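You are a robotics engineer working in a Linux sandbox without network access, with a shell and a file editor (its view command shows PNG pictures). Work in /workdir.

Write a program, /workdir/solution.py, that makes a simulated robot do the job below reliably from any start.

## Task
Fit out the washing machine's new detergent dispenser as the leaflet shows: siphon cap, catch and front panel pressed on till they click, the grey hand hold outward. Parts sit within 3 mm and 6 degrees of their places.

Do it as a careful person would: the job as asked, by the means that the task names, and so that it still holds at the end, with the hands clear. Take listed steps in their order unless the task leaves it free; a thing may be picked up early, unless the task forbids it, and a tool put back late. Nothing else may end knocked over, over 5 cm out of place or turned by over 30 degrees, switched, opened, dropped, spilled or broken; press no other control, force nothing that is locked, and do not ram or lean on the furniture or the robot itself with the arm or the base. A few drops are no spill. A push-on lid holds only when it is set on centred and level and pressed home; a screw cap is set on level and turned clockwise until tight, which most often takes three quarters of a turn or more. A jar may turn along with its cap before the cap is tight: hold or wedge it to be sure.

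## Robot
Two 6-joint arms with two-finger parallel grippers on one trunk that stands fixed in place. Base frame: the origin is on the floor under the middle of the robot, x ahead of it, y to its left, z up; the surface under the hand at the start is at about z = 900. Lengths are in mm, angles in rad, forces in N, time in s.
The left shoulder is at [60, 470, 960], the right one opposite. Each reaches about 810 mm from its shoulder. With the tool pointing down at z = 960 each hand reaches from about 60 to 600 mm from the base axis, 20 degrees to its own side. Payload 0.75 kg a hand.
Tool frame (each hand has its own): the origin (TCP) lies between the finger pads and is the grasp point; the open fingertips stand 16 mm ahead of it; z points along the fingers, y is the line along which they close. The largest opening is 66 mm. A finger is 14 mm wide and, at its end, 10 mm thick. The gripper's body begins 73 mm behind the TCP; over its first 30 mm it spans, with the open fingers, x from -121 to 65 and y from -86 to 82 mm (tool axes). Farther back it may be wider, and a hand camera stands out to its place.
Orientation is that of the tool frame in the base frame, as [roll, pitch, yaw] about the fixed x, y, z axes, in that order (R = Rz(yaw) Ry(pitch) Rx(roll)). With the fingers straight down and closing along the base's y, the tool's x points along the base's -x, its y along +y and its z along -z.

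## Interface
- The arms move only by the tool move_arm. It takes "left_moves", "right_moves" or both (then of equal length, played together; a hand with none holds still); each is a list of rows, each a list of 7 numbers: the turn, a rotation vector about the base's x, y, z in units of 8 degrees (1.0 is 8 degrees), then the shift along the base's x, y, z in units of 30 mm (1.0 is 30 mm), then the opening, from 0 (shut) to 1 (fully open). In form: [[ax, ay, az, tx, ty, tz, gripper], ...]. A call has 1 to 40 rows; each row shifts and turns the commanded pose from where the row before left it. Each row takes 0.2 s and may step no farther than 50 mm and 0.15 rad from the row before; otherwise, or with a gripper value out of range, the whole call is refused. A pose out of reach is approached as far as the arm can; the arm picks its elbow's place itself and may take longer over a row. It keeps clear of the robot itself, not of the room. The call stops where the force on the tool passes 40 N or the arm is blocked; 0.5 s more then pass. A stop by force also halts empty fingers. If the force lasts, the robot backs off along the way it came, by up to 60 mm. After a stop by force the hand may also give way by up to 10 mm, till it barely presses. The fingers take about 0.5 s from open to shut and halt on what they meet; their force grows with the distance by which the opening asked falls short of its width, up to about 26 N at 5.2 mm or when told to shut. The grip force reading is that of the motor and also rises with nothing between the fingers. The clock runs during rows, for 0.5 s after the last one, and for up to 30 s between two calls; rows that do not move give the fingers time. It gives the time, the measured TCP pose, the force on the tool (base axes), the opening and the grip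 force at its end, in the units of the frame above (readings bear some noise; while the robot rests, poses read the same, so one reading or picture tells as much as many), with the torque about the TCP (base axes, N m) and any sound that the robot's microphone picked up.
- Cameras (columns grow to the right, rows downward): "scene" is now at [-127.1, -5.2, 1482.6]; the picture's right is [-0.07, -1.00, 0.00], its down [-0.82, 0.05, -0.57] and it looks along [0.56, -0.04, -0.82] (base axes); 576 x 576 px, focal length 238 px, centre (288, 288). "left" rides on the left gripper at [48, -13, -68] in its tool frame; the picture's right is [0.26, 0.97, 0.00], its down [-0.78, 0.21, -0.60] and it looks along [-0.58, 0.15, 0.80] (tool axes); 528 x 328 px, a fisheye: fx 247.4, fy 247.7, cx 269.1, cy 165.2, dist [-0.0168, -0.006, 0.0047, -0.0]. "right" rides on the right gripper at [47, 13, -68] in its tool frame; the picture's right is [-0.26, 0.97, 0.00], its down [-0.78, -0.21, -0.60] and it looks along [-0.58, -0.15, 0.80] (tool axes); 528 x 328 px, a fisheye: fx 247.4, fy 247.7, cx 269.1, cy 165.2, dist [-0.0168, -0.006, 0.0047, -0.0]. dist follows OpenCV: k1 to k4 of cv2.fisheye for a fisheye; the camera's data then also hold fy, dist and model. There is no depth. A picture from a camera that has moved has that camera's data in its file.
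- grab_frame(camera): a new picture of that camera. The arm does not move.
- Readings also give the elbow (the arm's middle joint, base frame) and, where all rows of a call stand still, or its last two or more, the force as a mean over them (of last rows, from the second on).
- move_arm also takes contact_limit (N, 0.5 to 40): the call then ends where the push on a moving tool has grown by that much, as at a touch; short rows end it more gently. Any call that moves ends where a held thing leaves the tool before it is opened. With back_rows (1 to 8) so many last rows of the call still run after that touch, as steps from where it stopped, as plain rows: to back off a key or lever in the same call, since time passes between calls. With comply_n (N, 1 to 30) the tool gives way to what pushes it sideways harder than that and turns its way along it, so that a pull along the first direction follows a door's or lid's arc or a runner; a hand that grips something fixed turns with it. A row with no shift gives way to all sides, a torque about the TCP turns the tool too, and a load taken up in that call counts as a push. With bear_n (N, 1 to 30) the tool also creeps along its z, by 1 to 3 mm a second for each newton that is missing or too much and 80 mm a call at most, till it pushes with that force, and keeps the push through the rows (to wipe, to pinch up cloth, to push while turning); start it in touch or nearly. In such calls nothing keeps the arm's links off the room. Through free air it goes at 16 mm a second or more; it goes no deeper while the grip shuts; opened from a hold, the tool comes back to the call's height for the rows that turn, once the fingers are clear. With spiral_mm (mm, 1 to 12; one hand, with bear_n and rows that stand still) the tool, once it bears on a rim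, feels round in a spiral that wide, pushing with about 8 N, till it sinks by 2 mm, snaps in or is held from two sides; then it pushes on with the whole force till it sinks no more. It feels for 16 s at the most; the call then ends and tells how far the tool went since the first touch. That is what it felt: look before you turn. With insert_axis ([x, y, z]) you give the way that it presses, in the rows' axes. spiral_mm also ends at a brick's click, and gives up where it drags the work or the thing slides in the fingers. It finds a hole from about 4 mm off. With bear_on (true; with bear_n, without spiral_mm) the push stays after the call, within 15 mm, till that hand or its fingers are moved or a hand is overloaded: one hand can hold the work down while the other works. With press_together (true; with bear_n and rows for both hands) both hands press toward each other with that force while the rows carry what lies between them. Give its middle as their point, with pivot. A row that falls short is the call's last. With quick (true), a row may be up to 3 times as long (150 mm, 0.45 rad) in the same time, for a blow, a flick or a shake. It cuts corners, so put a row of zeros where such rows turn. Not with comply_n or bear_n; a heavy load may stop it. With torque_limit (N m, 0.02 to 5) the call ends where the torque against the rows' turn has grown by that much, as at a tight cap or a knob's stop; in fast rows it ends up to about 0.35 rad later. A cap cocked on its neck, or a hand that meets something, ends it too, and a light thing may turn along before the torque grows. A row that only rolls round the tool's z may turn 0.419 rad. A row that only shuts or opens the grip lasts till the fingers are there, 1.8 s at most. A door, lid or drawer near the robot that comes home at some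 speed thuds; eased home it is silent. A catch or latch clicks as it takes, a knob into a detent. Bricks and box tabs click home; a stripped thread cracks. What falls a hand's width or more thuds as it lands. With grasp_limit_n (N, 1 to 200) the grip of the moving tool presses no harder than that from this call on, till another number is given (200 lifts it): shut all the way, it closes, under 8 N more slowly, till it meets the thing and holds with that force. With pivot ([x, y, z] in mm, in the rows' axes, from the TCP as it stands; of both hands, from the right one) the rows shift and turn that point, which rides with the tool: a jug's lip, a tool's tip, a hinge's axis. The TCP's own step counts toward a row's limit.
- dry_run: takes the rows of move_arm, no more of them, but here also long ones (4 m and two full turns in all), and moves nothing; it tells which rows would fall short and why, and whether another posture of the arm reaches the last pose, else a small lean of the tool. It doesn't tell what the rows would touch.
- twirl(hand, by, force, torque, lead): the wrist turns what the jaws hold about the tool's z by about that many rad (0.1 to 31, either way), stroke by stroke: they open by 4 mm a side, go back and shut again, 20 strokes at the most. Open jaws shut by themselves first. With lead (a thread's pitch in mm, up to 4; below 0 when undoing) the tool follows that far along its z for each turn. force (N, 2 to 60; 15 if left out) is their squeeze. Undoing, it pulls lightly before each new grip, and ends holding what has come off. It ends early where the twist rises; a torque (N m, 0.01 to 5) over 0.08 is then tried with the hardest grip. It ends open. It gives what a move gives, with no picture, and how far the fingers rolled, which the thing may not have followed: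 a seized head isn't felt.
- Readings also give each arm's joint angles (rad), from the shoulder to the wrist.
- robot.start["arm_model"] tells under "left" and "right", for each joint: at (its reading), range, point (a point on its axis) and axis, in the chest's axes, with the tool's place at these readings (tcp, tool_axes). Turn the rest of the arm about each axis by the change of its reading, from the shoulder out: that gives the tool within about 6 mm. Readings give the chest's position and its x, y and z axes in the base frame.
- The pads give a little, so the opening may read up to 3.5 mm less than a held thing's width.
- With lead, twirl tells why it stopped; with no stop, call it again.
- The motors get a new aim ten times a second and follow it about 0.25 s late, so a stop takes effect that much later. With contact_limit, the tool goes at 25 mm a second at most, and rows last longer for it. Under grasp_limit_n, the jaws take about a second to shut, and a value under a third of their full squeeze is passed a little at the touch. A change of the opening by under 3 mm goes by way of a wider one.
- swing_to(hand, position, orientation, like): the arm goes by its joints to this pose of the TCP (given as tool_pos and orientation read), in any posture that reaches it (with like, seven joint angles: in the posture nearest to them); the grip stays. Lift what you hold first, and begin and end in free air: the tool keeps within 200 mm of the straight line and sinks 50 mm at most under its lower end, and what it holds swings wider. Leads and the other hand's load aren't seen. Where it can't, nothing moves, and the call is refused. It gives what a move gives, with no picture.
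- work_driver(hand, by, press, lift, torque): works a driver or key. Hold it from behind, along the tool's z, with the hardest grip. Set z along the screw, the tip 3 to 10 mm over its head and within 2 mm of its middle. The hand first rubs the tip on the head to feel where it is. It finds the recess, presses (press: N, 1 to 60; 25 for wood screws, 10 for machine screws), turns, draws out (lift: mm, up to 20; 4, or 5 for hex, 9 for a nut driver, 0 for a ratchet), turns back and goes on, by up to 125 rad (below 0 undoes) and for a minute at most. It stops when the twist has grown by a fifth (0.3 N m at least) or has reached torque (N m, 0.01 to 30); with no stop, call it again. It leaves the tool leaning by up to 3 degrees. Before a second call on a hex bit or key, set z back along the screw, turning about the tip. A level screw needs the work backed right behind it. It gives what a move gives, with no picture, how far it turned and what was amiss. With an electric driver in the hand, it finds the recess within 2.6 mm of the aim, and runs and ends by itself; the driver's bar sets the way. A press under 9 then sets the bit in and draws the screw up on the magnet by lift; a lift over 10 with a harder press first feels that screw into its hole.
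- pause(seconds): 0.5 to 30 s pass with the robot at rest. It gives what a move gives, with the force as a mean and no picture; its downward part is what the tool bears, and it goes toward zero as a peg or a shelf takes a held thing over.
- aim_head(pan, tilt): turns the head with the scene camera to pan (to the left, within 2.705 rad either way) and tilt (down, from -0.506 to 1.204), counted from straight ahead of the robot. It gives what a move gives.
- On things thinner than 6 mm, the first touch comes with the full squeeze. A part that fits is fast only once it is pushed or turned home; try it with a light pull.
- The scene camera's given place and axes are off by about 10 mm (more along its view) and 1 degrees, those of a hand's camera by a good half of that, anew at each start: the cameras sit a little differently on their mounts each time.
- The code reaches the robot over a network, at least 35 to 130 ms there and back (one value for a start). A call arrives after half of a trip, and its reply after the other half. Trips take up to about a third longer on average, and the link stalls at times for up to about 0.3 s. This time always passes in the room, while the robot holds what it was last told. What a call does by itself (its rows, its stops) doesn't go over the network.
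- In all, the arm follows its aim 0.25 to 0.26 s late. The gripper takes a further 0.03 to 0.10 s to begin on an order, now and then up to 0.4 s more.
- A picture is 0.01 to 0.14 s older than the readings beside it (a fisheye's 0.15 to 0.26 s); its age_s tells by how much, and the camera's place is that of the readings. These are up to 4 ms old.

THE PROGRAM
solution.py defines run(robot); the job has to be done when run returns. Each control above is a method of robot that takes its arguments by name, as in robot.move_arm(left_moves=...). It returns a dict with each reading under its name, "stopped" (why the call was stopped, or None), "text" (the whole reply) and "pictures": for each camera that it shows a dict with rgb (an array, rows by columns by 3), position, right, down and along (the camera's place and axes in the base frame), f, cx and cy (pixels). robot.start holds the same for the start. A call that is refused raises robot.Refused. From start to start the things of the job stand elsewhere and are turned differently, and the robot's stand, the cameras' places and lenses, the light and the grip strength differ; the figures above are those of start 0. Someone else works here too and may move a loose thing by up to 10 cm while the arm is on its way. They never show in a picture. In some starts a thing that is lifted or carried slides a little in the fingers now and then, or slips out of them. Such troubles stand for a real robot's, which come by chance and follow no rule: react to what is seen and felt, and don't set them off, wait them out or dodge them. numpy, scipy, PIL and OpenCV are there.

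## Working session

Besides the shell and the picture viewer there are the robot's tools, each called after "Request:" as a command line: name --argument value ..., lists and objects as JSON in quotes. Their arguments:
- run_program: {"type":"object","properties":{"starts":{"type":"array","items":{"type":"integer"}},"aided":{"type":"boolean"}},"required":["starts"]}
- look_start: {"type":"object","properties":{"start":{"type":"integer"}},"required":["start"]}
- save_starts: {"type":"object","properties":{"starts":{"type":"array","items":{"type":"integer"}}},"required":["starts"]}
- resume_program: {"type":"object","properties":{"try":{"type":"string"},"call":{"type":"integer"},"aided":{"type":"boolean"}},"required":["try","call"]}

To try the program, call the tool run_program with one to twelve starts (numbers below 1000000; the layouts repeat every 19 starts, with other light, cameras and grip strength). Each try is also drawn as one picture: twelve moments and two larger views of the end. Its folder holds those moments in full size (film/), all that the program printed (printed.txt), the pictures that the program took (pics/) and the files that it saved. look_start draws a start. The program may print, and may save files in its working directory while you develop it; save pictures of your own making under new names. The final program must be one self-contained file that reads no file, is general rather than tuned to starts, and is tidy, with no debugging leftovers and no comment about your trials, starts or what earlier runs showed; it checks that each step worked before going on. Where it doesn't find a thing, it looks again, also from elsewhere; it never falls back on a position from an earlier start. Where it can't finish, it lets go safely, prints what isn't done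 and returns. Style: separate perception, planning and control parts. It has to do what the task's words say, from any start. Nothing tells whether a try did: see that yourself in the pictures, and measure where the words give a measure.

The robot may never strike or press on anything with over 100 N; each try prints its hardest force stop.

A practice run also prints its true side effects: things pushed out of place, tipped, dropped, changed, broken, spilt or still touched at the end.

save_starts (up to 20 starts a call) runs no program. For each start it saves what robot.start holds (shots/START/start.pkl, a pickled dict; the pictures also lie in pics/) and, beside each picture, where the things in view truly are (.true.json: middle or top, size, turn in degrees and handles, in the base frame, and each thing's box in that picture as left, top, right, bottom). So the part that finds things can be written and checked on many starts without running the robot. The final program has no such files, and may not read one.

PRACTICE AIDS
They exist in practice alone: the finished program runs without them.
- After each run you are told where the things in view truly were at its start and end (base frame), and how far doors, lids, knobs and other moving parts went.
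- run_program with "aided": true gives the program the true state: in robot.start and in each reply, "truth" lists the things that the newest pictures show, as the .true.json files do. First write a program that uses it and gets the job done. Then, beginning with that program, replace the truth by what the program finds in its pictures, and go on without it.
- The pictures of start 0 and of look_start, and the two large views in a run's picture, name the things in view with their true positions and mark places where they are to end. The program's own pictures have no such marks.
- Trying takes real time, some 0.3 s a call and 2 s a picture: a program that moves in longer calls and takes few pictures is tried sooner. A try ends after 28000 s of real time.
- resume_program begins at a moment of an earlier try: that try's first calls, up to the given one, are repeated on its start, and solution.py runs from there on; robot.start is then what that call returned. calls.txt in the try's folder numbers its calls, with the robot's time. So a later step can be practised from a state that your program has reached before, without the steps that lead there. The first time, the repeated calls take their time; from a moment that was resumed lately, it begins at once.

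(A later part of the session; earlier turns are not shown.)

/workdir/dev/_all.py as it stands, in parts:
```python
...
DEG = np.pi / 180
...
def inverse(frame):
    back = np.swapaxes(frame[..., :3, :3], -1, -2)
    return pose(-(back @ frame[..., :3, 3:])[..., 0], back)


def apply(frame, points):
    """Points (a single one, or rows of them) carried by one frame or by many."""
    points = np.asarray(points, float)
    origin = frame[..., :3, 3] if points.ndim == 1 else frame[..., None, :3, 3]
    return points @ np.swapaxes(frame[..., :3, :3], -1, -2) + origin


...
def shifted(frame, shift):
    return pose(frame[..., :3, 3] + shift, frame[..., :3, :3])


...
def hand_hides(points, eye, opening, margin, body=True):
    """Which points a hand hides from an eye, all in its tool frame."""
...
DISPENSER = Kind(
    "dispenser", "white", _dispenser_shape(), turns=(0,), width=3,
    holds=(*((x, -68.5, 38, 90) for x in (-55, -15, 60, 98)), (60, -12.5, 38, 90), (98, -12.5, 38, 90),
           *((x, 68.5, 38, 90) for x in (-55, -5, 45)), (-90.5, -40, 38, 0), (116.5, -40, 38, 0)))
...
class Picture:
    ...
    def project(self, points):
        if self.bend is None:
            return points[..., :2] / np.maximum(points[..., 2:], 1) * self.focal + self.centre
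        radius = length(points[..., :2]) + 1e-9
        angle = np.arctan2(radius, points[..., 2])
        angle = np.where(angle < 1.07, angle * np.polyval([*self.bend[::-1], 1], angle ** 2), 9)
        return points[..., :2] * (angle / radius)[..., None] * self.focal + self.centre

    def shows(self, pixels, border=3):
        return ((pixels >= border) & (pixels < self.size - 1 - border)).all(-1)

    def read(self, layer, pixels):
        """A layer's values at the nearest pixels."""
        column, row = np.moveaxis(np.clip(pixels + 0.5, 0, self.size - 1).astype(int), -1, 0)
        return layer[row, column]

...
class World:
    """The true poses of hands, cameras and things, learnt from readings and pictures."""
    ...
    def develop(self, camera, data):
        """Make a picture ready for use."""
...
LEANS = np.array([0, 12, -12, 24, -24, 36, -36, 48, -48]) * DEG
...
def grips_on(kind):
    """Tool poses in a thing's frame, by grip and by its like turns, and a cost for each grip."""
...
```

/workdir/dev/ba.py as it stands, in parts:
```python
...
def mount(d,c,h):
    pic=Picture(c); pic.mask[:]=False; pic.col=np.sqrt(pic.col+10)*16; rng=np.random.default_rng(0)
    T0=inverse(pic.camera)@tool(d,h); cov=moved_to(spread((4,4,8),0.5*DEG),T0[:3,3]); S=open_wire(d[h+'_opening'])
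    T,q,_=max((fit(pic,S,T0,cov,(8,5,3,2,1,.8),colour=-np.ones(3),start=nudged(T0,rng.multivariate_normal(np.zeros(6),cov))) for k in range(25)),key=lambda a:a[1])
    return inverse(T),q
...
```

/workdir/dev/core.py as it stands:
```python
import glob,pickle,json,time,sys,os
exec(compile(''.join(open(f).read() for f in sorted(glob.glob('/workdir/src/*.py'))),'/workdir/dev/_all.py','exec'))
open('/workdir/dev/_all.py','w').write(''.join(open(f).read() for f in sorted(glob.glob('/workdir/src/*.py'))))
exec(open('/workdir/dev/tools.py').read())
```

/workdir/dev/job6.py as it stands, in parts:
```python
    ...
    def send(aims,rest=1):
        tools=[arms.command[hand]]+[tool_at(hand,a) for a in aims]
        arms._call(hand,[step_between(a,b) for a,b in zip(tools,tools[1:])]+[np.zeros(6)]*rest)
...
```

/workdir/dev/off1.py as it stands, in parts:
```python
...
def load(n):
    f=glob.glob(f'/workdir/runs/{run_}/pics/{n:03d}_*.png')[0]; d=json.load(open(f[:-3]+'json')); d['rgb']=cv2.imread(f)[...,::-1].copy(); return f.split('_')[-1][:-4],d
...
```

```bash
cd /workdir && cat dev/tools.py | cut -c1-260 | head -30; cat > dev/entry3.py <<'E'
import re,glob,pickle,numpy as np
np.set_printoptions(suppress=True,precision=1,linewidth=200)
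rows=[]
for f in sorted(glob.glob('/workdir/runs/0[2-3]*/log.txt')):
    yaw=None; rel=None; kind=None
    for l in open(f):
        m=re.match(r'\[(\d+) t=\d+\] MOVE (.*?) (left|right) (fits)? ?\[[^\]]*\] (-?\d+) lean (\d+)',l)
        if m:
            kind=m.group(2); rel=None; lean=int(m.group(6))
            if kind=='dispenser': yaw=np.radians(int(m.group(5)))
        m=re.search(r' rel \[([^\]]*)\]',l)
        if m: rel=np.array(m.group(1).split(),float)
        m=re.match(r'\[(\d+) t=\d+\] aligned \[([^\]]*)\]',l)
        if m: al=np.array(m.group(2).split(),float); r0=rel
        m=re.match(r'\[(\d+) t=\d+\] (JAM|IN) [a-z ]* \[([^\]]*)\]',l)
        if m and yaw is not None and r0 is not None and len(r0)>=3:
            v=np.array(m.group(3).split(),float); c,s=np.cos(yaw),np.sin(yaw)
            e=np.array([c*r0[0]+s*r0[1],-s*r0[0]+c*r0[1]]); ey=r0[3] if len(r0)>3 else 0
            rows.append((f.split('/')[-2],kind,lean,m.group(2)=='IN',al,v,e,ey))
pickle.dump(rows,open('/tmp/rows.pkl','wb'))
for kind in ('flap',):
    for r in rows:
        if r[1]==kind: print(r[0],r[2],'IN ' if r[3] else '   ','true hover',np.r_[r[4][:2]-r[6],r[4][5]-r[7]],'land',np.r_[r[5][:2]-r[6],r[5][2],r[5][5]-r[7]],'err',np.r_[r[6],r[7]])
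E
python3 dev/entry3.py | tail -75
```

```text
np.set_printoptions(suppress=True,precision=2,linewidth=190)
K6=np.array([1,1,1,57.3,57.3,57.3])
TN={DISPENSER:'white detergent',PANEL:'front panel',COVER:'softener cover',CATCH:'release catch',FLAP:'liquid flap',CAP:'siphon cap',STAND:'flap stand'}
def tr_of(T,kind):
    for t in T:
        if TN[kind] in t['name']: return t
def tr_pose(t,kind):
    if 'yaw' not in t: return None
    return pose([*t['centre'][:2],t['foot_top_z'][0]],about(Z,t['yaw']*DEG))@pose((4,0,0) if kind is PANEL else (0,0,0))
def tr_err(W,T,kind):
    t=tr_of(T,kind)
    if t is None or kind not in W.things: return None
    a,b=tr_pose(t,kind),W.place(kind); per=360/len(kind.turns); dy=((yaw_of(b)-yaw_of(a))/DEG+per/2)%per-per/2
    return np.r_[apply(b,kind.shape.middle*(1,1,kind is not DISPENSER))-[*t['centre'][:2],900 if kind is DISPENSER else (2*t['centre'][2]+sum(t['foot_top_z']))/4],0 if kind is CAP else dy]
def shot_things(n):
    T={}
    for f in glob.glob(f'/workdir/shots/{n}/pics/*.true.json'):
        for t in json.load(open(f))['things']: T[t['name']]=t
    return list(T.values())
COLS={DISPENSER:(0,0,255),PANEL:(0,140,255),STAND:(0,255,255)}
def overlay(W,pic,sc=2,flip=None,raw=None,text=''):
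    rgb=pic.rgb if raw is None else raw
    im=cv2.resize(np.ascontiguousarray(rgb[:,:,::-1]).clip(0,255).astype(np.uint8),None,fx=sc,fy=sc,interpolation=cv2.INTER_CUBIC); cam=W.camera(pic.name)
    def dots(uv,col):
        for u in uv[pic.shows(uv,0)]: cv2.circle(im,(int(round((u[0]+.5)*sc-.5)),int(round((u[1]+.5)*sc-.5))),0 if sc<1.5 else 1,col,-1)
    for k in W.things:
        T=inverse(cam)@W.place(k); e=k.shape.edges_from(inverse(T)[:3,3]); P=apply(T,e.point); P=P[~W.hidden(pic.name,cam[:3,3],apply(cam,P),k)]
        dots(pic.project(P),COLS.get(k,(0,255,255) if k is COVER else (0,0,255)))
    for h in HANDS: dots(pic.project(apply(inverse(cam)@W.tool(h),finger_edges(W.opening[h]).point[::2])),(0,255,0))
    if flip if flip is not None else (pic.name!='scene' and cam[2,1]>0): im=np.ascontiguousarray(im[::-1,::-1])
020_start45 36     true hover [1.4 0.7 0. ] land [-0.2 -0.3 39.6 -0.2] err [-0.4 -0.6 -0.3]
020_start45 36     true hover [1.3 1.  0. ] land [ 1.6  0.2 41.2  0. ] err [-0.   0.1 -0. ]
020_start45 36     true hover [0.6 0.7 0.1] land [-0.6  0.3 36.2 -0.1] err [-0.8 -0.8 -0. ]
020_start45 36 IN  true hover [ 0.2 -0.3 -0.1] land [-1.6 -0.8 34.8 -0.2] err [-0.1  0.2 -0.1]
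020_start46 12     true hover [-0.4 -0.7  0. ] land [ 2.7 -2.3 36.3  0. ] err [-0.5  0.3 -0. ]
020_start46 12 IN  true hover [ 0.8 -1.7  0. ] land [ 3.2 -3.7 33.2 -0.1] err [-0.2 -0.1  0.1]
020_start47 12 IN  true hover [ 0.6 -0.5 -0.1] land [ 0.9 -0.2 34.1  0.2] err [-0.8  1.3  0.4]
020_start48 36     true hover [-0.4 -1.1  0. ] land [ 0.4 -1.9 36.2  0.3] err [0.6 1.1 0. ]
020_start48 36 IN  true hover [-0.4 -0.1  1. ] land [-0.2 -0.  34.5  1.3] err [ 1.   0.6 -0.7]
020_start49 24     true hover [-1.  1.  0.] land [ 0.2  1.3 39.1 -0.1] err [-0.  -1.1  0.1]
020_start49 24     true hover [0.1 0.4 0. ] land [ 1.2  0.6 41.3  0.1] err [-0.4 -0.1 -0.1]
020_start49 24 IN  true hover [0.2 0.  0. ] land [ 1.6  0.5 33.6 -0.1] err [-0.8 -0.1 -0.1]
020_start50 12     true hover [ 0.1 -0.5  0. ] land [ 0.5 -1.1 38.1  0.1] err [-0.2  0.9 -0.1]
020_start50 12 IN  true hover [-2.  -0.4  0. ] land [-1.8  0.2 34.4  0. ] err [ 0.9  0.4 -0. ]
020_start51 36     true hover [ 1.4 -2.7  0.4] land [ 0.3 -0.4 36.9  0.5] err [-1.8  2.6 -0.2]
020_start51 36 IN  true hover [ 0.7 -1.8  0.1] land [-2.2  1.8 29.4 -0.2] err [-0.6  1.3 -0.2]
020_start52 36 IN  true hover [ 0.5 -1.1  0. ] land [-1.3 -1.2 34.6  0. ] err [ 0.4  1.  -0.2]
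020_start53 24     true hover [0.6 1.2 0. ] land [-0.1  0.5 40.9  0. ] err [-0.1 -0.5 -0.2]
020_start53 24     true hover [-0.1 -0.4  0. ] land [-0.6 -1.3 36.6 -0.1] err [ 0.4  0.1 -0.1]
020_start53 24     true hover [-0.1  0.2  0. ] land [-0.7 -0.3 40.5  0. ] err [-0.1 -0.6 -0.2]
020_start53 24 IN  true hover [ 0.9 -0.4  0. ] land [ 0.2 -1.5 34.4  0. ] err [-0.3 -0.3 -0.1]
029_start54 36     true hover [-1.4 -1.3 -0.1] land [-1.1 -1.4 39.4 -0.3] err [ 0.8  0.5 -0.1]
029_start55 12     true hover [ 0.2 -0.6 -0. ] land [ 0.3 -1.3 38.5 -0.1] err [-0.   0.7  0. ]
029_start56 12 IN  true hover [-0.6 -0.8  1. ] land [-0.8  0.5 35.9  1. ] err [ 0.2  0.2 -0.6]
029_start57 12 IN  true hover [1.9 0.9 1. ] land [ 2.3  1.3 33.6  1.1] err [-1.8 -1.4 -0.8]
029_start58 0 IN  true hover [-0.9  1.   0.1] land [-1.   0.3 31.9 -0.2] err [ 0.8 -0.1 -0. ]
029_start59 24     true hover [0.9 0.6 0. ] land [ 0.5  0.6 38.2  0.2] err [-0.6 -0.9  0.4]
029_start60 12     true hover [1.4 1.5 0. ] land [ 1.   0.7 39.9  0. ] err [-0.4 -1.5 -0.1]
029_start61 0 IN  true hover [-0.9 -1.2  0. ] land [ 0.1 -1.2 31.8  0. ] err [ 0.   1.1 -0. ]
031_start54 36 IN  true hover [-0.7  0.8  0. ] land [-0.8  1.3 35.9  0. ] err [ 0.6 -0.9 -0.1]
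031_start55 12     true hover [-0.   0.4 -0.1] land [-0.  -0.1 37.6 -0.1] err [-0.1 -0.5  0.4]
031_start55 12     true hover [0.3 0.8 0. ] land [ 1.3  0.3 39.7 -0.2] err [ 0.3 -0.2  0.3]
031_start55 12     true hover [ 0.2 -0.3  0. ] land [-0.6 -0.8 38.4 -0.1] err [-0.2 -0.1 -0.2]
031_start55 12     true hover [ 1.2 -1.1 -0.1] land [ 1.  -0.9 39.1 -0.2] err [-0.1 -0.1  0.4]
031_start55 12     true hover [ 1.2 -0.4  0. ] land [ 0.5  0.1 40.6  0.2] err [-0.5  1.  -0.2]
031_start55 12     true hover [-2.1 -0.7  0. ] land [-1.4 -1.2 40.6  0. ] err [ 0.8 -0.1 -0.1]
031_start55 12     true hover [ 0.9 -0.3  0. ] land [ 1.  -0.9 38.8  0. ] err [-0.1  0.4 -0.3]
031_start55 12 IN  true hover [ 0.2  0.4 -0. ] land [ 0.2 -0.7 33.3 -0. ] err [-0.5 -0.4  0. ]
031_start57 0 IN  true hover [-0.4 -0.3  0. ] land [ 1.1 -0.5 32.8 -0.2] err [ 0.3 -0.3  0.1]
031_start59 24 IN  true hover [ 1.  -0.4  0. ] land [-0.4 -1.1 35.9  0. ] err [ 0.2  0.4 -0.1]
031_start60 12     true hover [1. 1. 0.] land [-0.5  0.4 40.2  0.1] err [ 0.2 -1.1  0.1]
031_start60 12     true hover [-0.6  0.4  0. ] land [-0.9  0.5 40.4  0.1] err [-0.3 -0.3 -0.1]
031_start60 12     true hover [1.7 1.6 0. ] land [-0.2  1.6 40.6  0. ] err [-0.6 -0.8  0. ]
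031_start60 12     true hover [-0.3  1.7  0. ] land [-1.4  1.1 40.3  0.1] err [ 0.4 -1.  -0. ]
031_start60 12     true hover [ 1.   0.2 -0.1] land [-0.2 -0.4 39.9  0. ] err [-0.  -1.4  0.3]
031_start60 12     true hover [0.6 1.6 0. ] land [-0.5  2.1 40.2  0. ] err [ 0.7 -0.5  0.3]
031_start60 12     true hover [-1.5  1.3  0. ] land [-2.7  1.1 40.7  0. ] err [ 0.9 -1.  -0.2]
031_start60 12     true hover [2.1 0.3 0. ] land [ 1.  -0.5 40.9  0.1] err [ 0.3 -0.4  0.3]
031_start60 12     true hover [-0.5  2.3  0. ] land [-1.7  1.8 40.3  0.1] err [ 0.7 -0.7  0. ]
031_start60 12     true hover [-2.1  0.7  0. ] land [-2.  -0.2 39.6  0.1] err [ 1.6 -1.3 -0. ]
031_start60 12     true hover [1.7 1.1 0. ] land [ 0.5  0.5 40.8  0.1] err [0.5 0.1 0.3]
031_start60 12     true hover [-3.   1.1  0. ] land [-3.3  1.  39.8  0.2] err [ 0.9 -1.1 -0. ]
031_start60 12     true hover [ 1.4 -0.8  0. ] land [ 0.7 -0.8 40.9 -0.1] err [ 0.6 -0.4  0.1]
031_start60 12     true hover [0.2 3.  0. ] land [ 0.6  1.8 40.7 -0.1] err [ 0.6 -0.7  0.1]
031_start60 12 IN  true hover [-0.7 -0.5  0. ] land [-0.8 -1.7 33.9  0. ] err [ 0.5 -1.  -0.1]
031_start62 48 IN  true hover [ 0.8 -0.6  1.1] land [ 0.5  0.2 36.   1.4] err [-0.5  0.3 -0.9]
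031_start63 24     true hover [-0.2 -1.3  0.2] land [-0.3 -2.3 40.8  0.2] err [ 0.6  0.6 -0.3]
031_start63 24     true hover [ 0.2 -0.2  1. ] land [ 1.4 -0.4 39.9  1.2] err [ 0.4  0.5 -1. ]
031_start63 24 IN  true hover [-1.6  0.1  0.1] land [-1.9  0.7 34.8 -0.1] err [ 0.8 -0.3 -0.1]
031_start64 24     true hover [0.2 1.1 0. ] land [-1.6 -0.2 36.2  0. ] err [ 0.6 -0.1  0.3]
031_start64 24     true hover [1.1 1.1 0. ] land [-0.1 -0.1 39.4 -0.1] err [ 0.  -0.1 -0.1]
031_start64 24 IN  true hover [ 0.  -0.1  0. ] land [-0.8 -0.1 34.2 -0.1] err [ 0.  -0.   0.1]
032_start62 36     true hover [ 0.  -0.6  1.1] land [ 0.2 -0.8 39.5  1. ] err [ 0.7  0.9 -0.9]
032_start62 36 IN  true hover [-0.8 -1.9  1.1] land [-0.1 -1.3 32.   1. ] err [ 0.3  1.5 -0.8]
032_start63 24     true hover [ 0.9 -1.3  0.3] land [ 1.5 -1.4 40.7  0.4] err [ 0.1  1.1 -0.1]
032_start63 24     true hover [-0.3  0.1  0.3] land [ 0.3 -0.9 40.8  0.4] err [ 0.5  0.  -0.1]
032_start63 24     true hover [-1.  -0.8 -0.2] land [-0.7 -1.2 41.  -0.2] err [0.7 0.1 0.2]
032_start63 24     true hover [-0.3 -2.3  0.1] land [ 0.3 -3.1 41.   0.2] err [1.5 0.6 0.1]
032_start63 24 IN  true hover [-0.2  0.5  0. ] land [-1.2  0.6 33.3 -0.2] err [0.3 0.8 0.2]
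039_start79 12     true hover [ 0.4 -0.3  0.1] land [ 0.6 -0.7 40.5  0.1] err [-0.3 -0.2  0.1]
039_start79 12     true hover [ 0.7 -1.3 -0.8] land [ 0.9 -1.3 40.9 -0.8] err [-0.3  0.7  0.8]
039_start79 12     true hover [ 0.1 -0.3  0. ] land [ 0.2 -0.3 40.8  0.1] err [0.3 0.3 0.2]
039_start79 12     true hover [-1.3  0.  -1.1] land [-1.6  0.5 40.5 -1. ] err [0.2 0.8 0.8]
039_start79 12     true hover [ 0.5 -1.5 -0.5] land [ 0.3 -1.7 41.  -0.4] err [-0.3  0.6  0.7]
039_start79 12     true hover [ 0.8  1.6 -0.9] land [-0.1  1.9 40.3 -0.8] err [ 0.  -0.5  0.7]
```

```bash
cd /workdir && cat > dev/sim_entry.py <<'E'
import numpy as np
rng=np.random.default_rng(0)
S=np.stack(np.meshgrid(*[np.arange(-3,3.1,0.25)]*2),-1).reshape(-1,2); r=np.linalg.norm(S,axis=1)
M={'flap':((0.42,1.2),0.4,(0.8,0.7),(0,0.4)),'cap':((.9,.9),.25,(.75,.75),(0,.3)),'catch':((.7,.9),.45,(.6,.6),(.8,0)),'panel':((.9,.9),.35,(1.1,1.0),(0.3,0.3))}
def trial(model,policy):
    w,n,sd,mean=map(np.array,model); b=mean+sd*rng.standard_t(6,2)*0.9
    aims=policy()
    off=None
    for k in range(40):
        aim=aims.send(off); off=aim+np.clip(rng.normal(0,.5,2),-1,1)
        if (np.abs(off+rng.normal(0,n,2)-b)<w).all() and rng.random()<.92: return k+1
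    return 99
def spiral():
    k=0
    while True:
        c=k%24; yield .55*np.sqrt(c)*np.array([np.cos(2.4*c),np.sin(2.4*c)]); k+=1
def bayes(play,peak,scale):
    K=lambda o:peak*np.exp(-.5*(((o[...,None,:]-S)/play)**2).sum(-1)); A=K(S)
    def g():
        ch=(1+(r/scale)**2)**-4
        while True:
            off=yield S[(A@ch).argmax()]
            ch=ch*(1-K(off))
    return g
for name,m in M.items():
    P={'spiral':spiral}
    for play in ([(0.55,1.1),(0.5,1.5),(.8,.8)] if name=='flap' else [(.8,.8),(.65,.65)]):
        for peak,scale in ((.7,2.2),(.5,2.2),(.85,2.2),(.7,3)): P[f'{play} {peak} {scale}']=bayes(np.array(play),peak,scale)
    for k,p in P.items():
        t=np.array([trial(m,p) for _ in range(1200)]); print(name,k,'mean',np.minimum(t,40).mean().round(2),'>10',(t>10).mean().round(3),'>24',(t>24).mean().round(3),'>40',(t>40).mean().round(3))
E
time python3 dev/sim_entry.py
```

```text
flap spiral mean 8.14 >10 0.234 >24 0.116 >40 0.026
flap (0.55, 1.1) 0.7 2.2 mean 7.03 >10 0.191 >24 0.067 >40 0.034
flap (0.55, 1.1) 0.5 2.2 mean 6.13 >10 0.149 >24 0.042 >40 0.017
flap (0.55, 1.1) 0.85 2.2 mean 7.61 >10 0.218 >24 0.073 >40 0.042
flap (0.55, 1.1) 0.7 3 mean 7.42 >10 0.212 >24 0.079 >40 0.038
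flap (0.5, 1.5) 0.7 2.2 mean 7.23 >10 0.196 >24 0.078 >40 0.022
flap (0.5, 1.5) 0.5 2.2 mean 7.27 >10 0.203 >24 0.073 >40 0.032
flap (0.5, 1.5) 0.85 2.2 mean 7.67 >10 0.209 >24 0.084 >40 0.039
flap (0.5, 1.5) 0.7 3 mean 7.62 >10 0.208 >24 0.075 >40 0.042
flap (0.8, 0.8) 0.7 2.2 mean 7.79 >10 0.222 >24 0.081 >40 0.038
flap (0.8, 0.8) 0.5 2.2 mean 6.86 >10 0.188 >24 0.056 >40 0.024
flap (0.8, 0.8) 0.85 2.2 mean 7.91 >10 0.218 >24 0.087 >40 0.046
flap (0.8, 0.8) 0.7 3 mean 8.04 >10 0.226 >24 0.094 >40 0.045
cap spiral mean 4.21 >10 0.083 >24 0.021 >40 0.007
cap (0.8, 0.8) 0.7 2.2 mean 4.07 >10 0.084 >24 0.018 >40 0.004
cap (0.8, 0.8) 0.5 2.2 mean 4.42 >10 0.11 >24 0.026 >40 0.008
cap (0.8, 0.8) 0.85 2.2 mean 3.95 >10 0.078 >24 0.018 >40 0.005
cap (0.8, 0.8) 0.7 3 mean 3.88 >10 0.076 >24 0.019 >40 0.008
cap (0.65, 0.65) 0.7 2.2 mean 4.15 >10 0.085 >24 0.021 >40 0.008
cap (0.65, 0.65) 0.5 2.2 mean 4.25 >10 0.096 >24 0.021 >40 0.012
cap (0.65, 0.65) 0.85 2.2 mean 3.6 >10 0.065 >24 0.013 >40 0.004
cap (0.65, 0.65) 0.7 3 mean 3.77 >10 0.067 >24 0.015 >40 0.005
catch spiral mean 7.05 >10 0.193 >24 0.077 >40 0.014
catch (0.8, 0.8) 0.7 2.2 mean 5.77 >10 0.142 >24 0.042 >40 0.013
catch (0.8, 0.8) 0.5 2.2 mean 5.53 >10 0.133 >24 0.033 >40 0.009
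catch (0.8, 0.8) 0.85 2.2 mean 5.59 >10 0.131 >24 0.033 >40 0.013
catch (0.8, 0.8) 0.7 3 mean 6.08 >10 0.158 >24 0.047 >40 0.018
catch (0.65, 0.65) 0.7 2.2 mean 5.61 >10 0.148 >24 0.035 >40 0.012
catch (0.65, 0.65) 0.5 2.2 mean 6.04 >10 0.159 >24 0.041 >40 0.015
catch (0.65, 0.65) 0.85 2.2 mean 5.55 >10 0.15 >24 0.026 >40 0.005
catch (0.65, 0.65) 0.7 3 mean 5.68 >10 0.158 >24 0.024 >40 0.008
panel spiral mean 7.17 >10 0.201 >24 0.064 >40 0.04
panel (0.8, 0.8) 0.7 2.2 mean 7.37 >10 0.207 >24 0.078 >40 0.039
panel (0.8, 0.8) 0.5 2.2 mean 8.22 >10 0.257 >24 0.092 >40 0.044
panel (0.8, 0.8) 0.85 2.2 mean 7.0 >10 0.196 >24 0.071 >40 0.028
panel (0.8, 0.8) 0.7 3 mean 7.12 >10 0.209 >24 0.062 >40 0.031
panel (0.65, 0.65) 0.7 2.2 mean 7.54 >10 0.219 >24 0.078 >40 0.038
panel (0.65, 0.65) 0.5 2.2 mean 8.27 >10 0.252 >24 0.098 >40 0.056
panel (0.65, 0.65) 0.85 2.2 mean 6.84 >10 0.178 >24 0.067 >40 0.031
panel (0.65, 0.65) 0.7 3 mean 6.95 >10 0.191 >24 0.067 >40 0.037
real	0m52.350s
user	0m52.257s
sys	0m0.172s
```

```bash
cd /workdir && cat runs/036_start79/printed.txt | head -30; ls runs/036_start79 runs/036_start79/pics | tail -40 | tr '\n' ' '; cat dev/calls.py | head -30; cat dev/fp.py | head
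```

```text
The right hand moves the siphon cap.
The left hand moves the front panel.
The left hand moves the dispenser.
The right hand fits the flap.
The flap is pressed again.
The flap is pressed again.
Setback: the flap is not where it was.
The flap is pressed again.
Setback: the flap is not where it was.
The right hand fits the siphon cap.
The siphon cap is pressed again.
The right hand fits the cover.
The right hand fits the catch.
The catch is pressed again.
The left hand fits the front panel.
The front panel is pressed again.
Put in, but perhaps not home: flap.
801_right.json 801_right.png 803_right.json 803_right.png 807_right.json 807_right.png 809_right.json 809_right.png 811_right.json 811_right.png 814_right.json 814_right.png 822_right.json 822_right.png 826_left.json 826_left.png 828_left.json 828_left.png 832_left.json 832_left.png 835_left.json 835_left.png 837_left.json 837_left.png 839_left.json 839_left.png 842_left.json 842_left.png 844_left.json 844_left.png 849_left.json 849_left.png 851_left.json 851_left.png 853_left.json 853_left.png 859_left.json 859_left.png 866_left.json 866_left.png import pickle,numpy as np,sys
np.set_printoptions(suppress=True,precision=1,linewidth=200)
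L=pickle.load(open(f'/workdir/runs/{sys.argv[1]}/log.pkl','rb'))
for rg in sys.argv[3:]:
  a,b=map(int,rg.split('-'))
  for i in range(a,b+1):
    n,k,r=L[i]
    if n=='move_arm':
        h='right' if 'right_moves' in k else 'left'
        rows=np.array(k[h+'_moves'])
        print(i,h[0],len(rows),'t',r['time_s'],rows[:,3:6].sum(0)*30,round(rows[-1,6],2),np.array(r[h+'_tool_pos']),np.array(r[h+'_contact_force']),r[h+'_opening'],r[h+'_gripper_force'],[l[:90] for l in r['text'].split('\n') if l.startswith(('heard','stopped'))])
    else: print(i,n,[(t['centre'],t.get('yaw'),t.get('tilt')) for t in r.get('truth',[]) if sys.argv[2] in t['name']])
  print()
"""fp.py RUN_startN pic ... : sheet of the program's own pictures"""
import sys,cv2,numpy as np,glob
ims=[]
for a in sys.argv[2:]:
    f=glob.glob(f'/workdir/runs/{sys.argv[1]}/pics/{int(a):03d}_*.png')[0]; im=cv2.imread(f)
    im=cv2.resize(im,(528,328)) if im.shape[0]!=328 else im
    cv2.putText(im,a,(5,20),0,0.7,(0,0,255),2); ims.append(im)
while len(ims)%3: ims.append(0*ims[0])
cv2.imwrite('/workdir/view/p.png',np.vstack([np.hstack(ims[i:i+3]) for i in range(0,len(ims),3)]))
```

```bash
cd /workdir && sed -n '395,520p' runs/036_start79/calls.txt | cut -c1-140 | awk 'NR%1==0' | grep -n "" | sed -n '1,3p'; ls runs/036_start79/pics/*.png | sed 's/.*\///; s/_.*//' | awk '$1>400 && $1<600' | tr '\n' ' '; head -3 runs/036_start79/calls.txt | cut -c1-200
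```

```text
1:395 446.6 s move_arm
2:396 446.7 s grab_frame
3:397 448.1 s move_arm
403 405 409 415 422 431 435 437 443 447 454 456 460 465 473 475 477 479 483 491 493 495 498 500 502 504 507 509 512 514 517 520 523 526 528 536 538 543 545 547 550 558 561 563 567 570 572 574 576 580 588 596 1 5.2 s move_arm
2 10.2 s move_arm
3 11.3 s aim_head
```

```bash
cd /workdir && python3 dev/fp.py 036_start79 483 493 498 500 504 507 514 520 526
```

```text
(no output)
```

View /workdir/view/p.png

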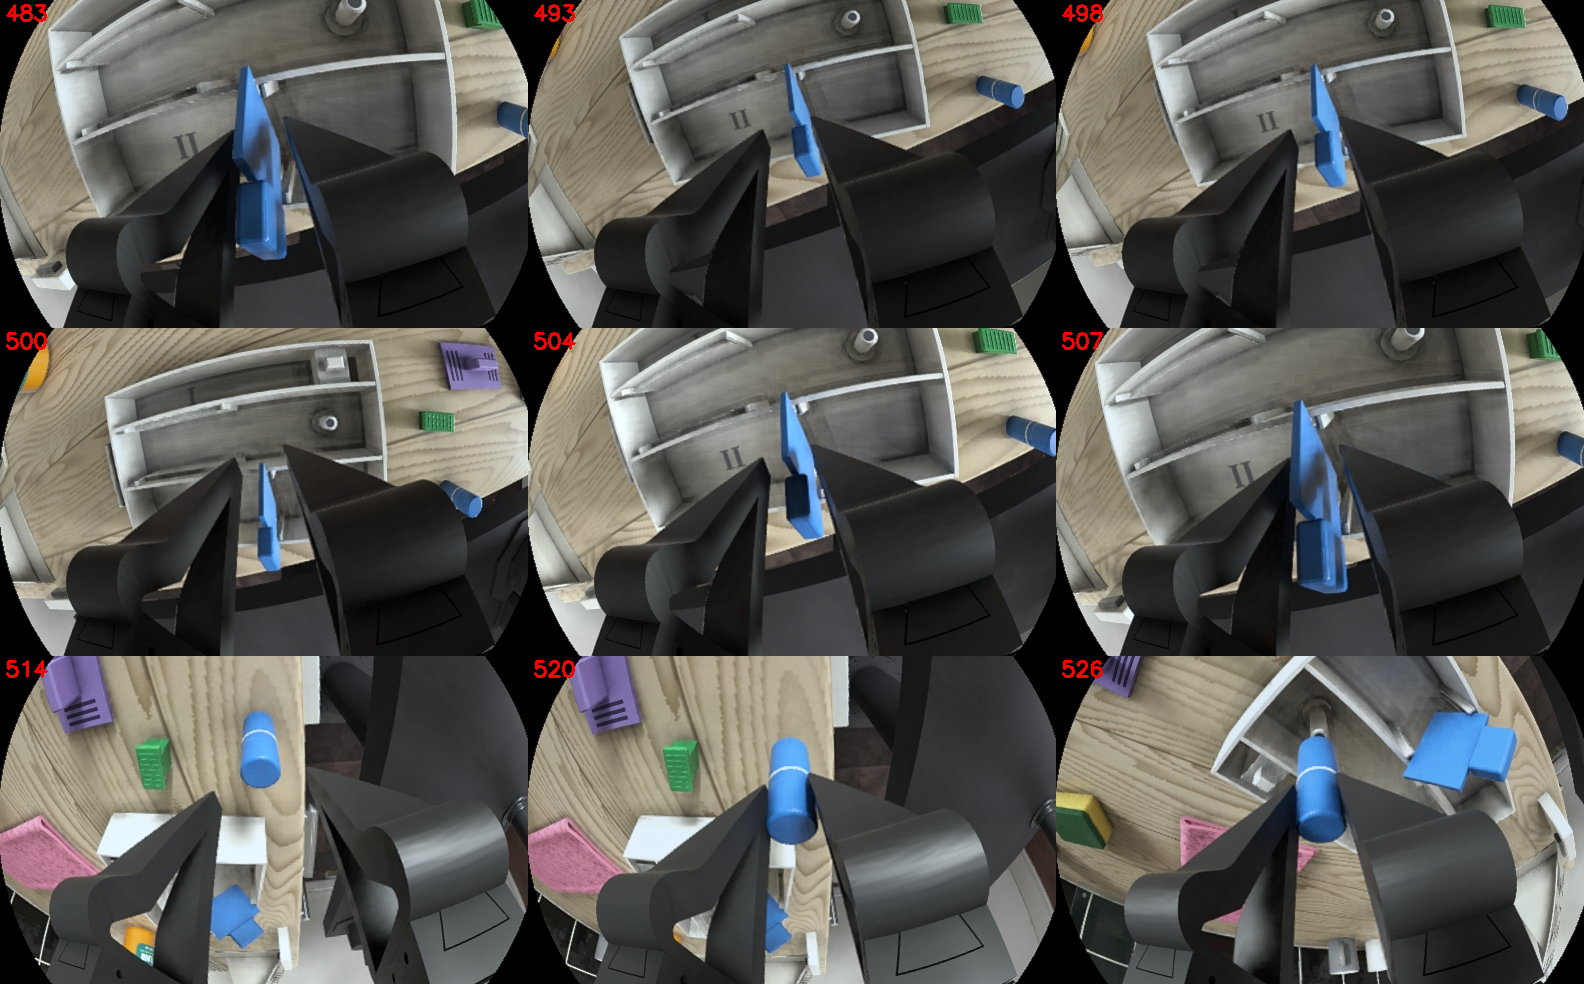

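```bash
cd /workdir && python3 dev/fp.py 036_start79 456 460 465 473 475 477 479 483 491; sed -n '454,494p' runs/036_start79/calls.txt | tr '\n' ';'
```

```text
454 510.7 s grab_frame;455 512.4 s move_arm;456 512.5 s grab_frame;457 514.1 s move_arm;458 514.2 s grab_frame;459 515.3 s move_arm;460 515.4 s grab_frame;461 517.0 s move_arm;462 518.6 s move_arm;463 518.6 s grab_frame;464 520.9 s move_arm;465 521.1 s grab_frame;466 525.3 s move_arm;467 527.5 s move_arm;468 527.5 s grab_frame;469 528.9 s move_arm;470 529.0 s grab_frame;471 530.2 s move_arm;472 531.4 s move_arm;473 531.4 s grab_frame;474 532.9 s move_arm;475 535.2 s move_arm;476 535.3 s grab_frame;477 538.0 s move_arm;478 538.0 s grab_frame;479 539.4 s move_arm;480 540.3 s move_arm;481 540.4 s grab_frame;482 541.8 s move_arm;483 541.9 s grab_frame;484 543.1 s move_arm;485 544.1 s move_arm;486 545.0 s move_arm;487 546.2 s move_arm;488 547.2 s move_arm;489 548.1 s move_arm;490 549.1 s move_arm;491 549.1 s grab_frame;492 550.6 s move_arm;493 550.7 s grab_frame;494 552.5 s move_arm;
```

View /workdir/view/p.png

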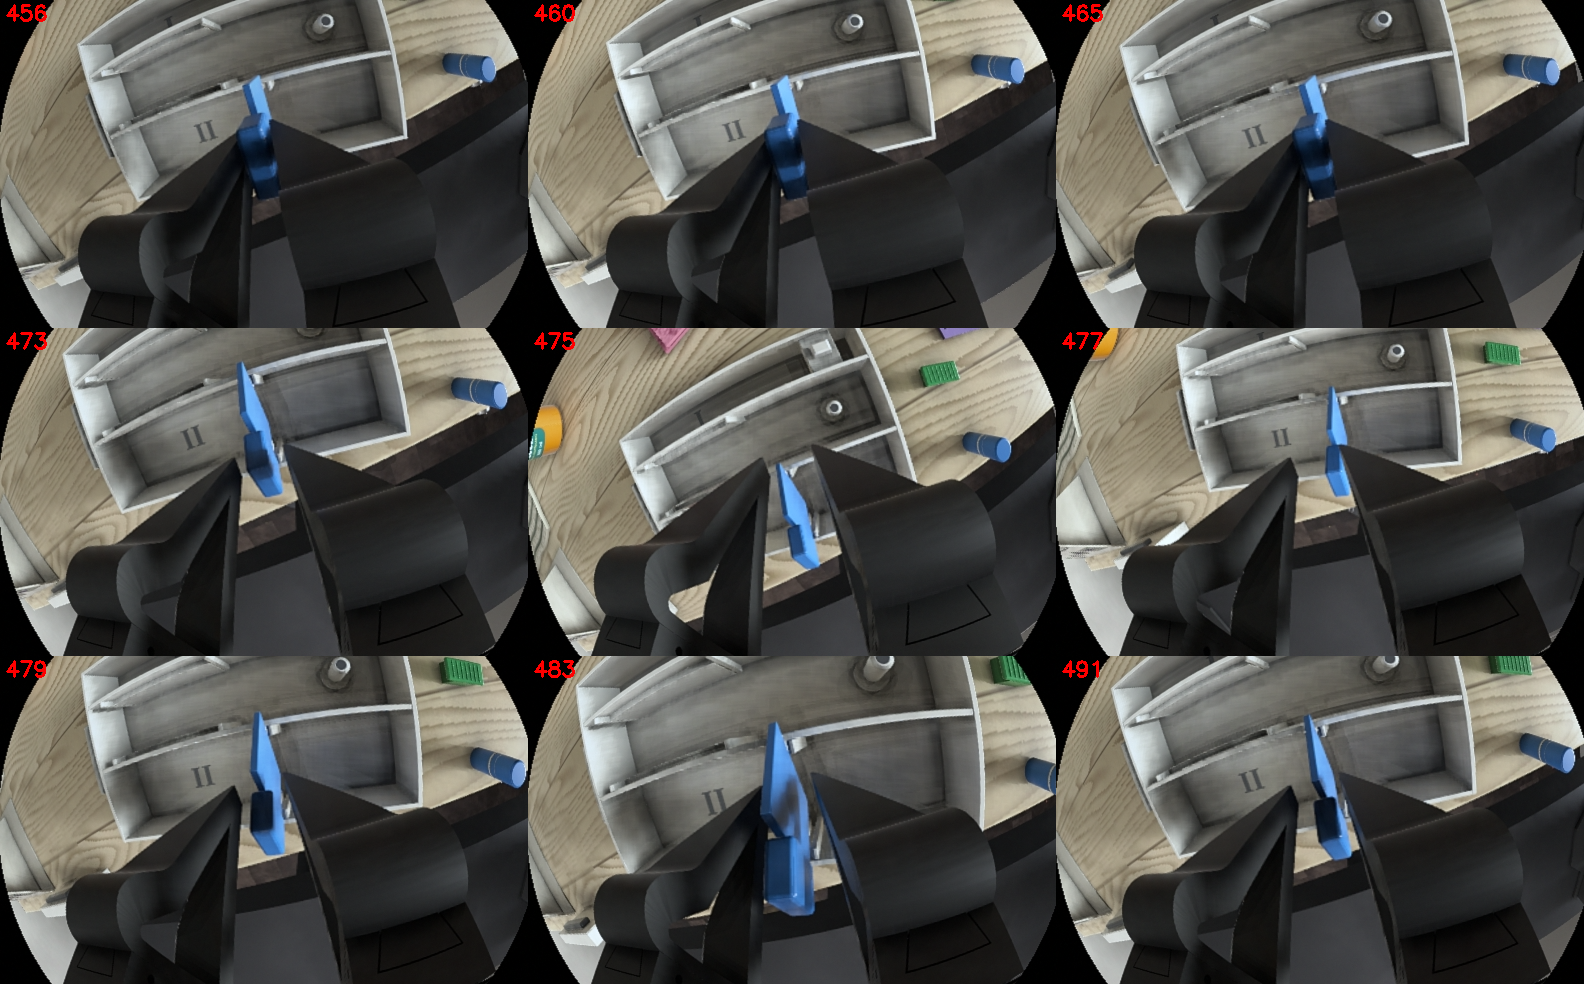

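```bash
cd /workdir && grep -E "MOVE|SETBACK|dispe" runs/037_start81/log.txt | cut -c1-140 | tail -22; echo; grep -h "pivot" runs/03[1-9]*/log.txt | awk '{print}' | python3 -c "
import sys,re,numpy as np
for l in sys.stdin:
    v=np.array(re.findall(r'\[([^\]]*)\]',l)[-1].split(),float)
    if np.linalg.norm(v[3:])>4: print(l.strip())
"; for f in runs/03[125]*/log.txt runs/020*/log.txt; do awk '/MOVE/{on=0} /MOVE dispenser/{on=1; printf "\n%s %s lean %s:",FILENAME,$5,$NF} on&&/see . dispe/{printf " %s %s %s",$6,$7,$9}' $f; done | cut -c1-170
```

```text
[4 t=9] see s dispe ok q=0.91 s=2 n=268 d=898 err [16.6 7.4 -0. 1.4]
[6 t=20] see l dispe ok q=0.92 s=18 n=597 d=191 err [-11.6 -5. -0. -1.3] step [2.8 -17.1 -14.9 -5.6 1.4 -1.6]
[9 t=33] see r dispe ok q=0.83 s=3 n=475 d=438 err [-7.5 2.6 -0. 1.6]
[11 t=41] see s dispe ok q=0.62 s=1 n=275 d=881 err [-7.1 3.5 -0. 1.2]
[11 t=41] MOVE front panel right  [603. -330.] -120 lean 48
[22 t=63] SETBACK the front panel is not where it was
[24 t=65] see r dispe ok q=0.92 s=1 n=337 d=415 err [-6.9 6.4 0. 1.3]
[24 t=65] MOVE front panel right  [603. -360.] -30 lean 48
[47 t=111] MOVE dispenser left  [503. -30.] -105 lean 36
[51 t=122] see l dispe ok q=0.91 s=4 n=632 d=211 err [-7.7 6.4 0.1 1.4]
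[53 t=123] see l dispe ok q=0.88 s=0 n=560 d=185 err [-7.7 6.3 0.1 1.4]
[58 t=128] see l dispe ok q=0.80 s=0 n=494 d=171 err [-7.7 6.3 0.1 1.4]
[64 t=142] see l dispe ok q=0.80 s=1 n=605 d=200 err [-5.4 5.5 0. 1.1]
[64 t=142] MOVE flap right fits [33. -40.3] 180 lean 48
[78 t=166] see r dispe ok q=0.92 s=1 n=415 d=183 err [-3.7 7.1 0.1 0.8]


runs/031_start54/log.txt left lean 36: ok q=0.90 n=399 ok q=0.84 n=427 ok q=0.81 n=370 ok q=0.83 n=371
runs/031_start55/log.txt right lean 36: ok q=0.93 n=613 ok q=0.92 n=550 ok q=0.87 n=496 ok q=0.92 n=474
runs/031_start57/log.txt right lean 48: NO q=0.87 n=461 ok q=0.91 n=661
runs/031_start57/log.txt right lean 48: ok q=0.83 n=605 ok q=0.80 n=501 ok q=0.66 n=350 ok q=0.82 n=523
runs/031_start59/log.txt left lean 12: ok q=0.91 n=529 ok q=0.91 n=527 ok q=0.87 n=469 ok q=0.92 n=418
runs/031_start60/log.txt left lean 12: ok q=0.94 n=569 ok q=0.90 n=485 ok q=0.76 n=403 ok q=0.85 n=494
runs/031_start62/log.txt left lean 24: ok q=0.87 n=363 ok q=0.87 n=371 ok q=0.72 n=333 ok q=0.95 n=399
runs/031_start63/log.txt left lean 12: ok q=0.92 n=319 ok q=0.87 n=401 ok q=0.74 n=378 ok q=0.91 n=344
runs/031_start64/log.txt left lean 24: ok q=0.92 n=660 ok q=0.91 n=657 ok q=0.82 n=574 ok q=0.90 n=506
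runs/032_start62/log.txt left lean 36: ok q=0.91 n=639 ok q=0.91 n=569 ok q=0.83 n=492 ok q=0.92 n=620
runs/032_start62/log.txt right lean 12: ok q=0.95 n=677 ok q=0.95 n=660 ok q=0.92 n=620 ok q=0.94 n=451
runs/032_start63/log.txt left lean 12: ok q=0.92 n=319 ok q=0.85 n=403 ok q=0.75 n=375 ok q=0.91 n=333
runs/035_start65/log.txt left lean 24: ok q=0.94 n=668 ok q=0.94 n=627 ok q=0.88 n=547 ok q=0.93 n=589
runs/035_start68/log.txt left lean 36: ok q=0.85 n=786 ok q=0.84 n=700 ok q=0.78 n=593 ok q=0.86 n=678
runs/035_start68/log.txt right lean 12: ok q=0.94 n=212 ok q=0.94 n=166 ok q=0.94 n=107 ok q=0.93 n=166
runs/035_start71/log.txt left lean 24: ok q=0.92 n=488 ok q=0.91 n=445 ok q=0.86 n=377 ok q=0.91 n=446
runs/020_start44/log.txt left lean 12: ok q=0.92 n=309 NO q=0.23 n=347 ok q=0.90 n=489
runs/020_start44/log.txt left lean 24: ok q=0.92 n=282 ok q=0.90 n=196 ok q=0.86 n=124 ok q=0.87 n=225
runs/020_start45/log.txt left lean 12: ok q=0.93 n=610 ok q=0.93 n=574 ok q=0.91 n=493 ok q=0.92 n=398
runs/020_start46/log.txt left lean 12: ok q=0.93 n=701 ok q=0.92 n=685 ok q=0.90 n=649 ok q=0.94 n=689
runs/020_start47/log.txt right lean 36: ok q=0.95 n=254 ok q=0.93 n=219 ok q=0.90 n=157 ok q=0.87 n=224
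runs/020_start48/log.txt left lean 24: ok q=0.91 n=543 ok q=0.91 n=528 ok q=0.86 n=450 ok q=0.89 n=480
runs/020_start49/log.txt left lean 36: ok q=0.90 n=791 ok q=0.88 n=709 ok q=0.85 n=566 ok q=0.90 n=671
runs/020_start50/log.txt left lean 12: ok q=0.91 n=683 ok q=0.91 n=659 ok q=0.88 n=632 ok q=0.92 n=643
runs/020_start51/log.txt left lean 24: ok q=0.93 n=654 ok q=0.90 n=584 ok q=0.90 n=507 ok q=0.89 n=412
runs/020_start51/log.txt right lean 36: ok q=0.90 n=580 ok q=0.87 n=568 ok q=0.86 n=540 ok q=0.86 n=486
runs/020_start52/log.txt left lean 24: NO q=0.14 n=524 ok q=0.87 n=513
runs/020_start52/log.txt left lean 36: ok q=0.92 n=370 ok q=0.90 n=402 ok q=0.78 n=377 ok q=0.82 n=403
runs/020_start53/log.txt left lean 36: ok q=0.90 n=486 ok q=0.89 n=442 ok q=0.70 n=392 ok q=0.87 n=453
```

```bash
cd /workdir && cat > dev/vis1.py <<'E'
exec(open('/workdir/dev/core.py').read())
S=pickle.load(open('/workdir/shots/0/start.pkl','rb')); W=World(S); h='right'; p=W.develop(h,S['pictures'][h])
G=grips_on(DISPENSER)[0][:,0]; P=DISPENSER.shape.point[::len(DISPENSER.shape.point)//200]
def vis(g):
    cam=g@W.mount[h]; q=apply(inverse(cam),P); t=inverse(g)
    a=(p.shows(p.project(q))&~hand_hides(apply(t,P),W.mount[h][:3,3],23,0.6,body=False)).mean()
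    b=(np.abs(q[:,:2])<q[:,2:]*(1.5,0.7)).all(-1).mean()
    return a,b
V=np.array([[vis(shifted(g,r*Z)) for r in (0,75)] for g in G]).reshape(len(DISPENSER.holds),2,len(LEANS),2,2)
o=np.argsort(LEANS); print((LEANS[o]/DEG))
for i,hd in enumerate(DISPENSER.holds):
    for f in (0,1): print(hd,f,(100*V[i,f,o,0,0]).astype(int),(100*V[i,f,o,1,0]).astype(int),(100*V[i,f,o,0,1]).astype(int))
E
python3 dev/vis1.py; head -30 runs/036_start81/printed.txt
```

```text
[-48. -36. -24. -12.   0.  12.  24.  36.  48.]
(-55, -68.5, 38, 90) 0 [58 46 42 40 40 37 37 40 39] [60 60 56 48 55 60 58 50 44] [75 75 75 75 75 57 42 36 35]
(-55, -68.5, 38, 90) 1 [37 33 29 30 32 32 37 45 56] [36 42 46 50 48 49 55 66 72] [43 43 43 43 46 49 52 56 64]
(-15, -68.5, 38, 90) 0 [54 39 34 31 30 30 27 30 36] [46 53 52 49 43 43 52 62 56] [62 61 59 60 59 51 41 34 33]
(-15, -68.5, 38, 90) 1 [47 42 39 39 40 43 49 54 57] [50 53 55 51 55 60 64 68 64] [61 60 60 60 62 65 58 53 56]
(60, -68.5, 38, 90) 0 [39 37 33 30 28 28 28 31 35] [18 28 32 38 41 44 44 46 62] [39 38 37 38 37 37 34 36 35]
(60, -68.5, 38, 90) 1 [54 53 55 56 57 51 43 43 42] [76 71 68 66 68 65 64 48 37] [81 82 82 85 85 62 56 55 53]
(98, -68.5, 38, 90) 0 [26 25 24 23 21 21 23 28 31] [ 4 10 21 26 31 36 42 48 54] [21 21 21 21 21 21 21 22 28]
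(98, -68.5, 38, 90) 1 [62 62 60 59 56 39 34 31 28] [89 74 69 68 65 66 52 35 24] [98 99 99 99 82 57 48 43 38]
(60, -12.5, 38, 90) 0 [41 36 32 30 29 28 30 31 35] [25 32 38 42 41 37 39 46 63] [48 46 45 46 45 45 48 50 53]
(60, -12.5, 38, 90) 1 [59 56 56 56 55 43 36 36 37] [68 68 62 62 62 68 64 44 35] [87 86 85 85 87 65 52 51 51]
(98, -12.5, 38, 90) 0 [31 31 31 30 27 26 29 31 34] [10 16 23 29 36 38 42 44 54] [31 31 31 31 30 32 34 38 43]
(98, -12.5, 38, 90) 1 [58 57 57 59 55 33 29 26 25] [82 73 68 69 69 65 50 29 14] [ 97  97  99 100  86  60  49  44  41]
(-55, 68.5, 38, 90) 0 [60 61 62 62 65 53 44 42 40] [74 78 74 68 72 70 65 50 40] [85 84 87 92 85 71 61 53 50]
(-55, 68.5, 38, 90) 1 [37 34 26 25 22 22 21 22 27] [18 29 35 40 37 37 39 43 56] [40 39 38 38 38 37 38 40 41]
(-5, 68.5, 38, 90) 0 [49 44 42 39 41 42 44 45 50] [57 61 58 59 63 64 71 69 58] [65 65 65 65 67 61 52 52 60]
(-5, 68.5, 38, 90) 1 [41 34 28 25 26 29 30 30 33] [39 44 44 42 39 39 42 56 61] [54 53 53 53 53 51 47 36 31]
(45, 68.5, 38, 90) 0 [43 41 37 36 37 39 44 48 56] [43 48 50 52 48 57 61 73 73] [52 52 52 52 54 56 54 53 56]
(45, 68.5, 38, 90) 1 [54 44 36 33 33 33 29 31 37] [53 57 52 46 43 47 56 55 41] [74 72 71 70 70 55 41 35 36]
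(-90.5, -40, 38, 0) 0 [35 33 32 33 32 31 33 32 36] [ 8 16 29 36 49 55 62 80 78] [34 32 31 30 30 30 30 33 37]
(-90.5, -40, 38, 0) 1 [69 59 54 52 50 50 48 39 35] [75 85 87 78 68 62 53 48 40] [87 88 90 90 92 80 68 56 53]
(116.5, -40, 38, 0) 0 [42 41 40 38 37 41 52 63 75] [34 43 49 59 74 81 82 81 75] [40 38 39 41 41 43 47 60 70]
(116.5, -40, 38, 0) 1 [56 48 42 35 33 33 30 28 26] [52 60 62 62 74 63 62 52 42] [62 60 61 57 55 51 43 33 30]
The right hand moves the siphon cap.
The right hand moves the front panel.
The left hand moves the dispenser.
Setback: the dispenser is not where it was.
The right hand moves the dispenser.
Setback: the dispenser is not where it was.
The right hand moves the dispenser.
Setback: the dispenser is not where it was.
The right hand moves the dispenser.
Setback: the dispenser is not where it was.
The right hand moves the dispenser.
Setback: the dispenser is not where it was.
The right hand moves the dispenser.
Setback: the dispenser is not where it was.
The right hand moves the dispenser.
Setback: the dispenser is not where it was.
The right hand moves the dispenser.
Setback: the dispenser is not where it was.
There is no way to bring the flap to its seat.
Not fitted: flap, siphon cap, cover, catch, front panel.
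```

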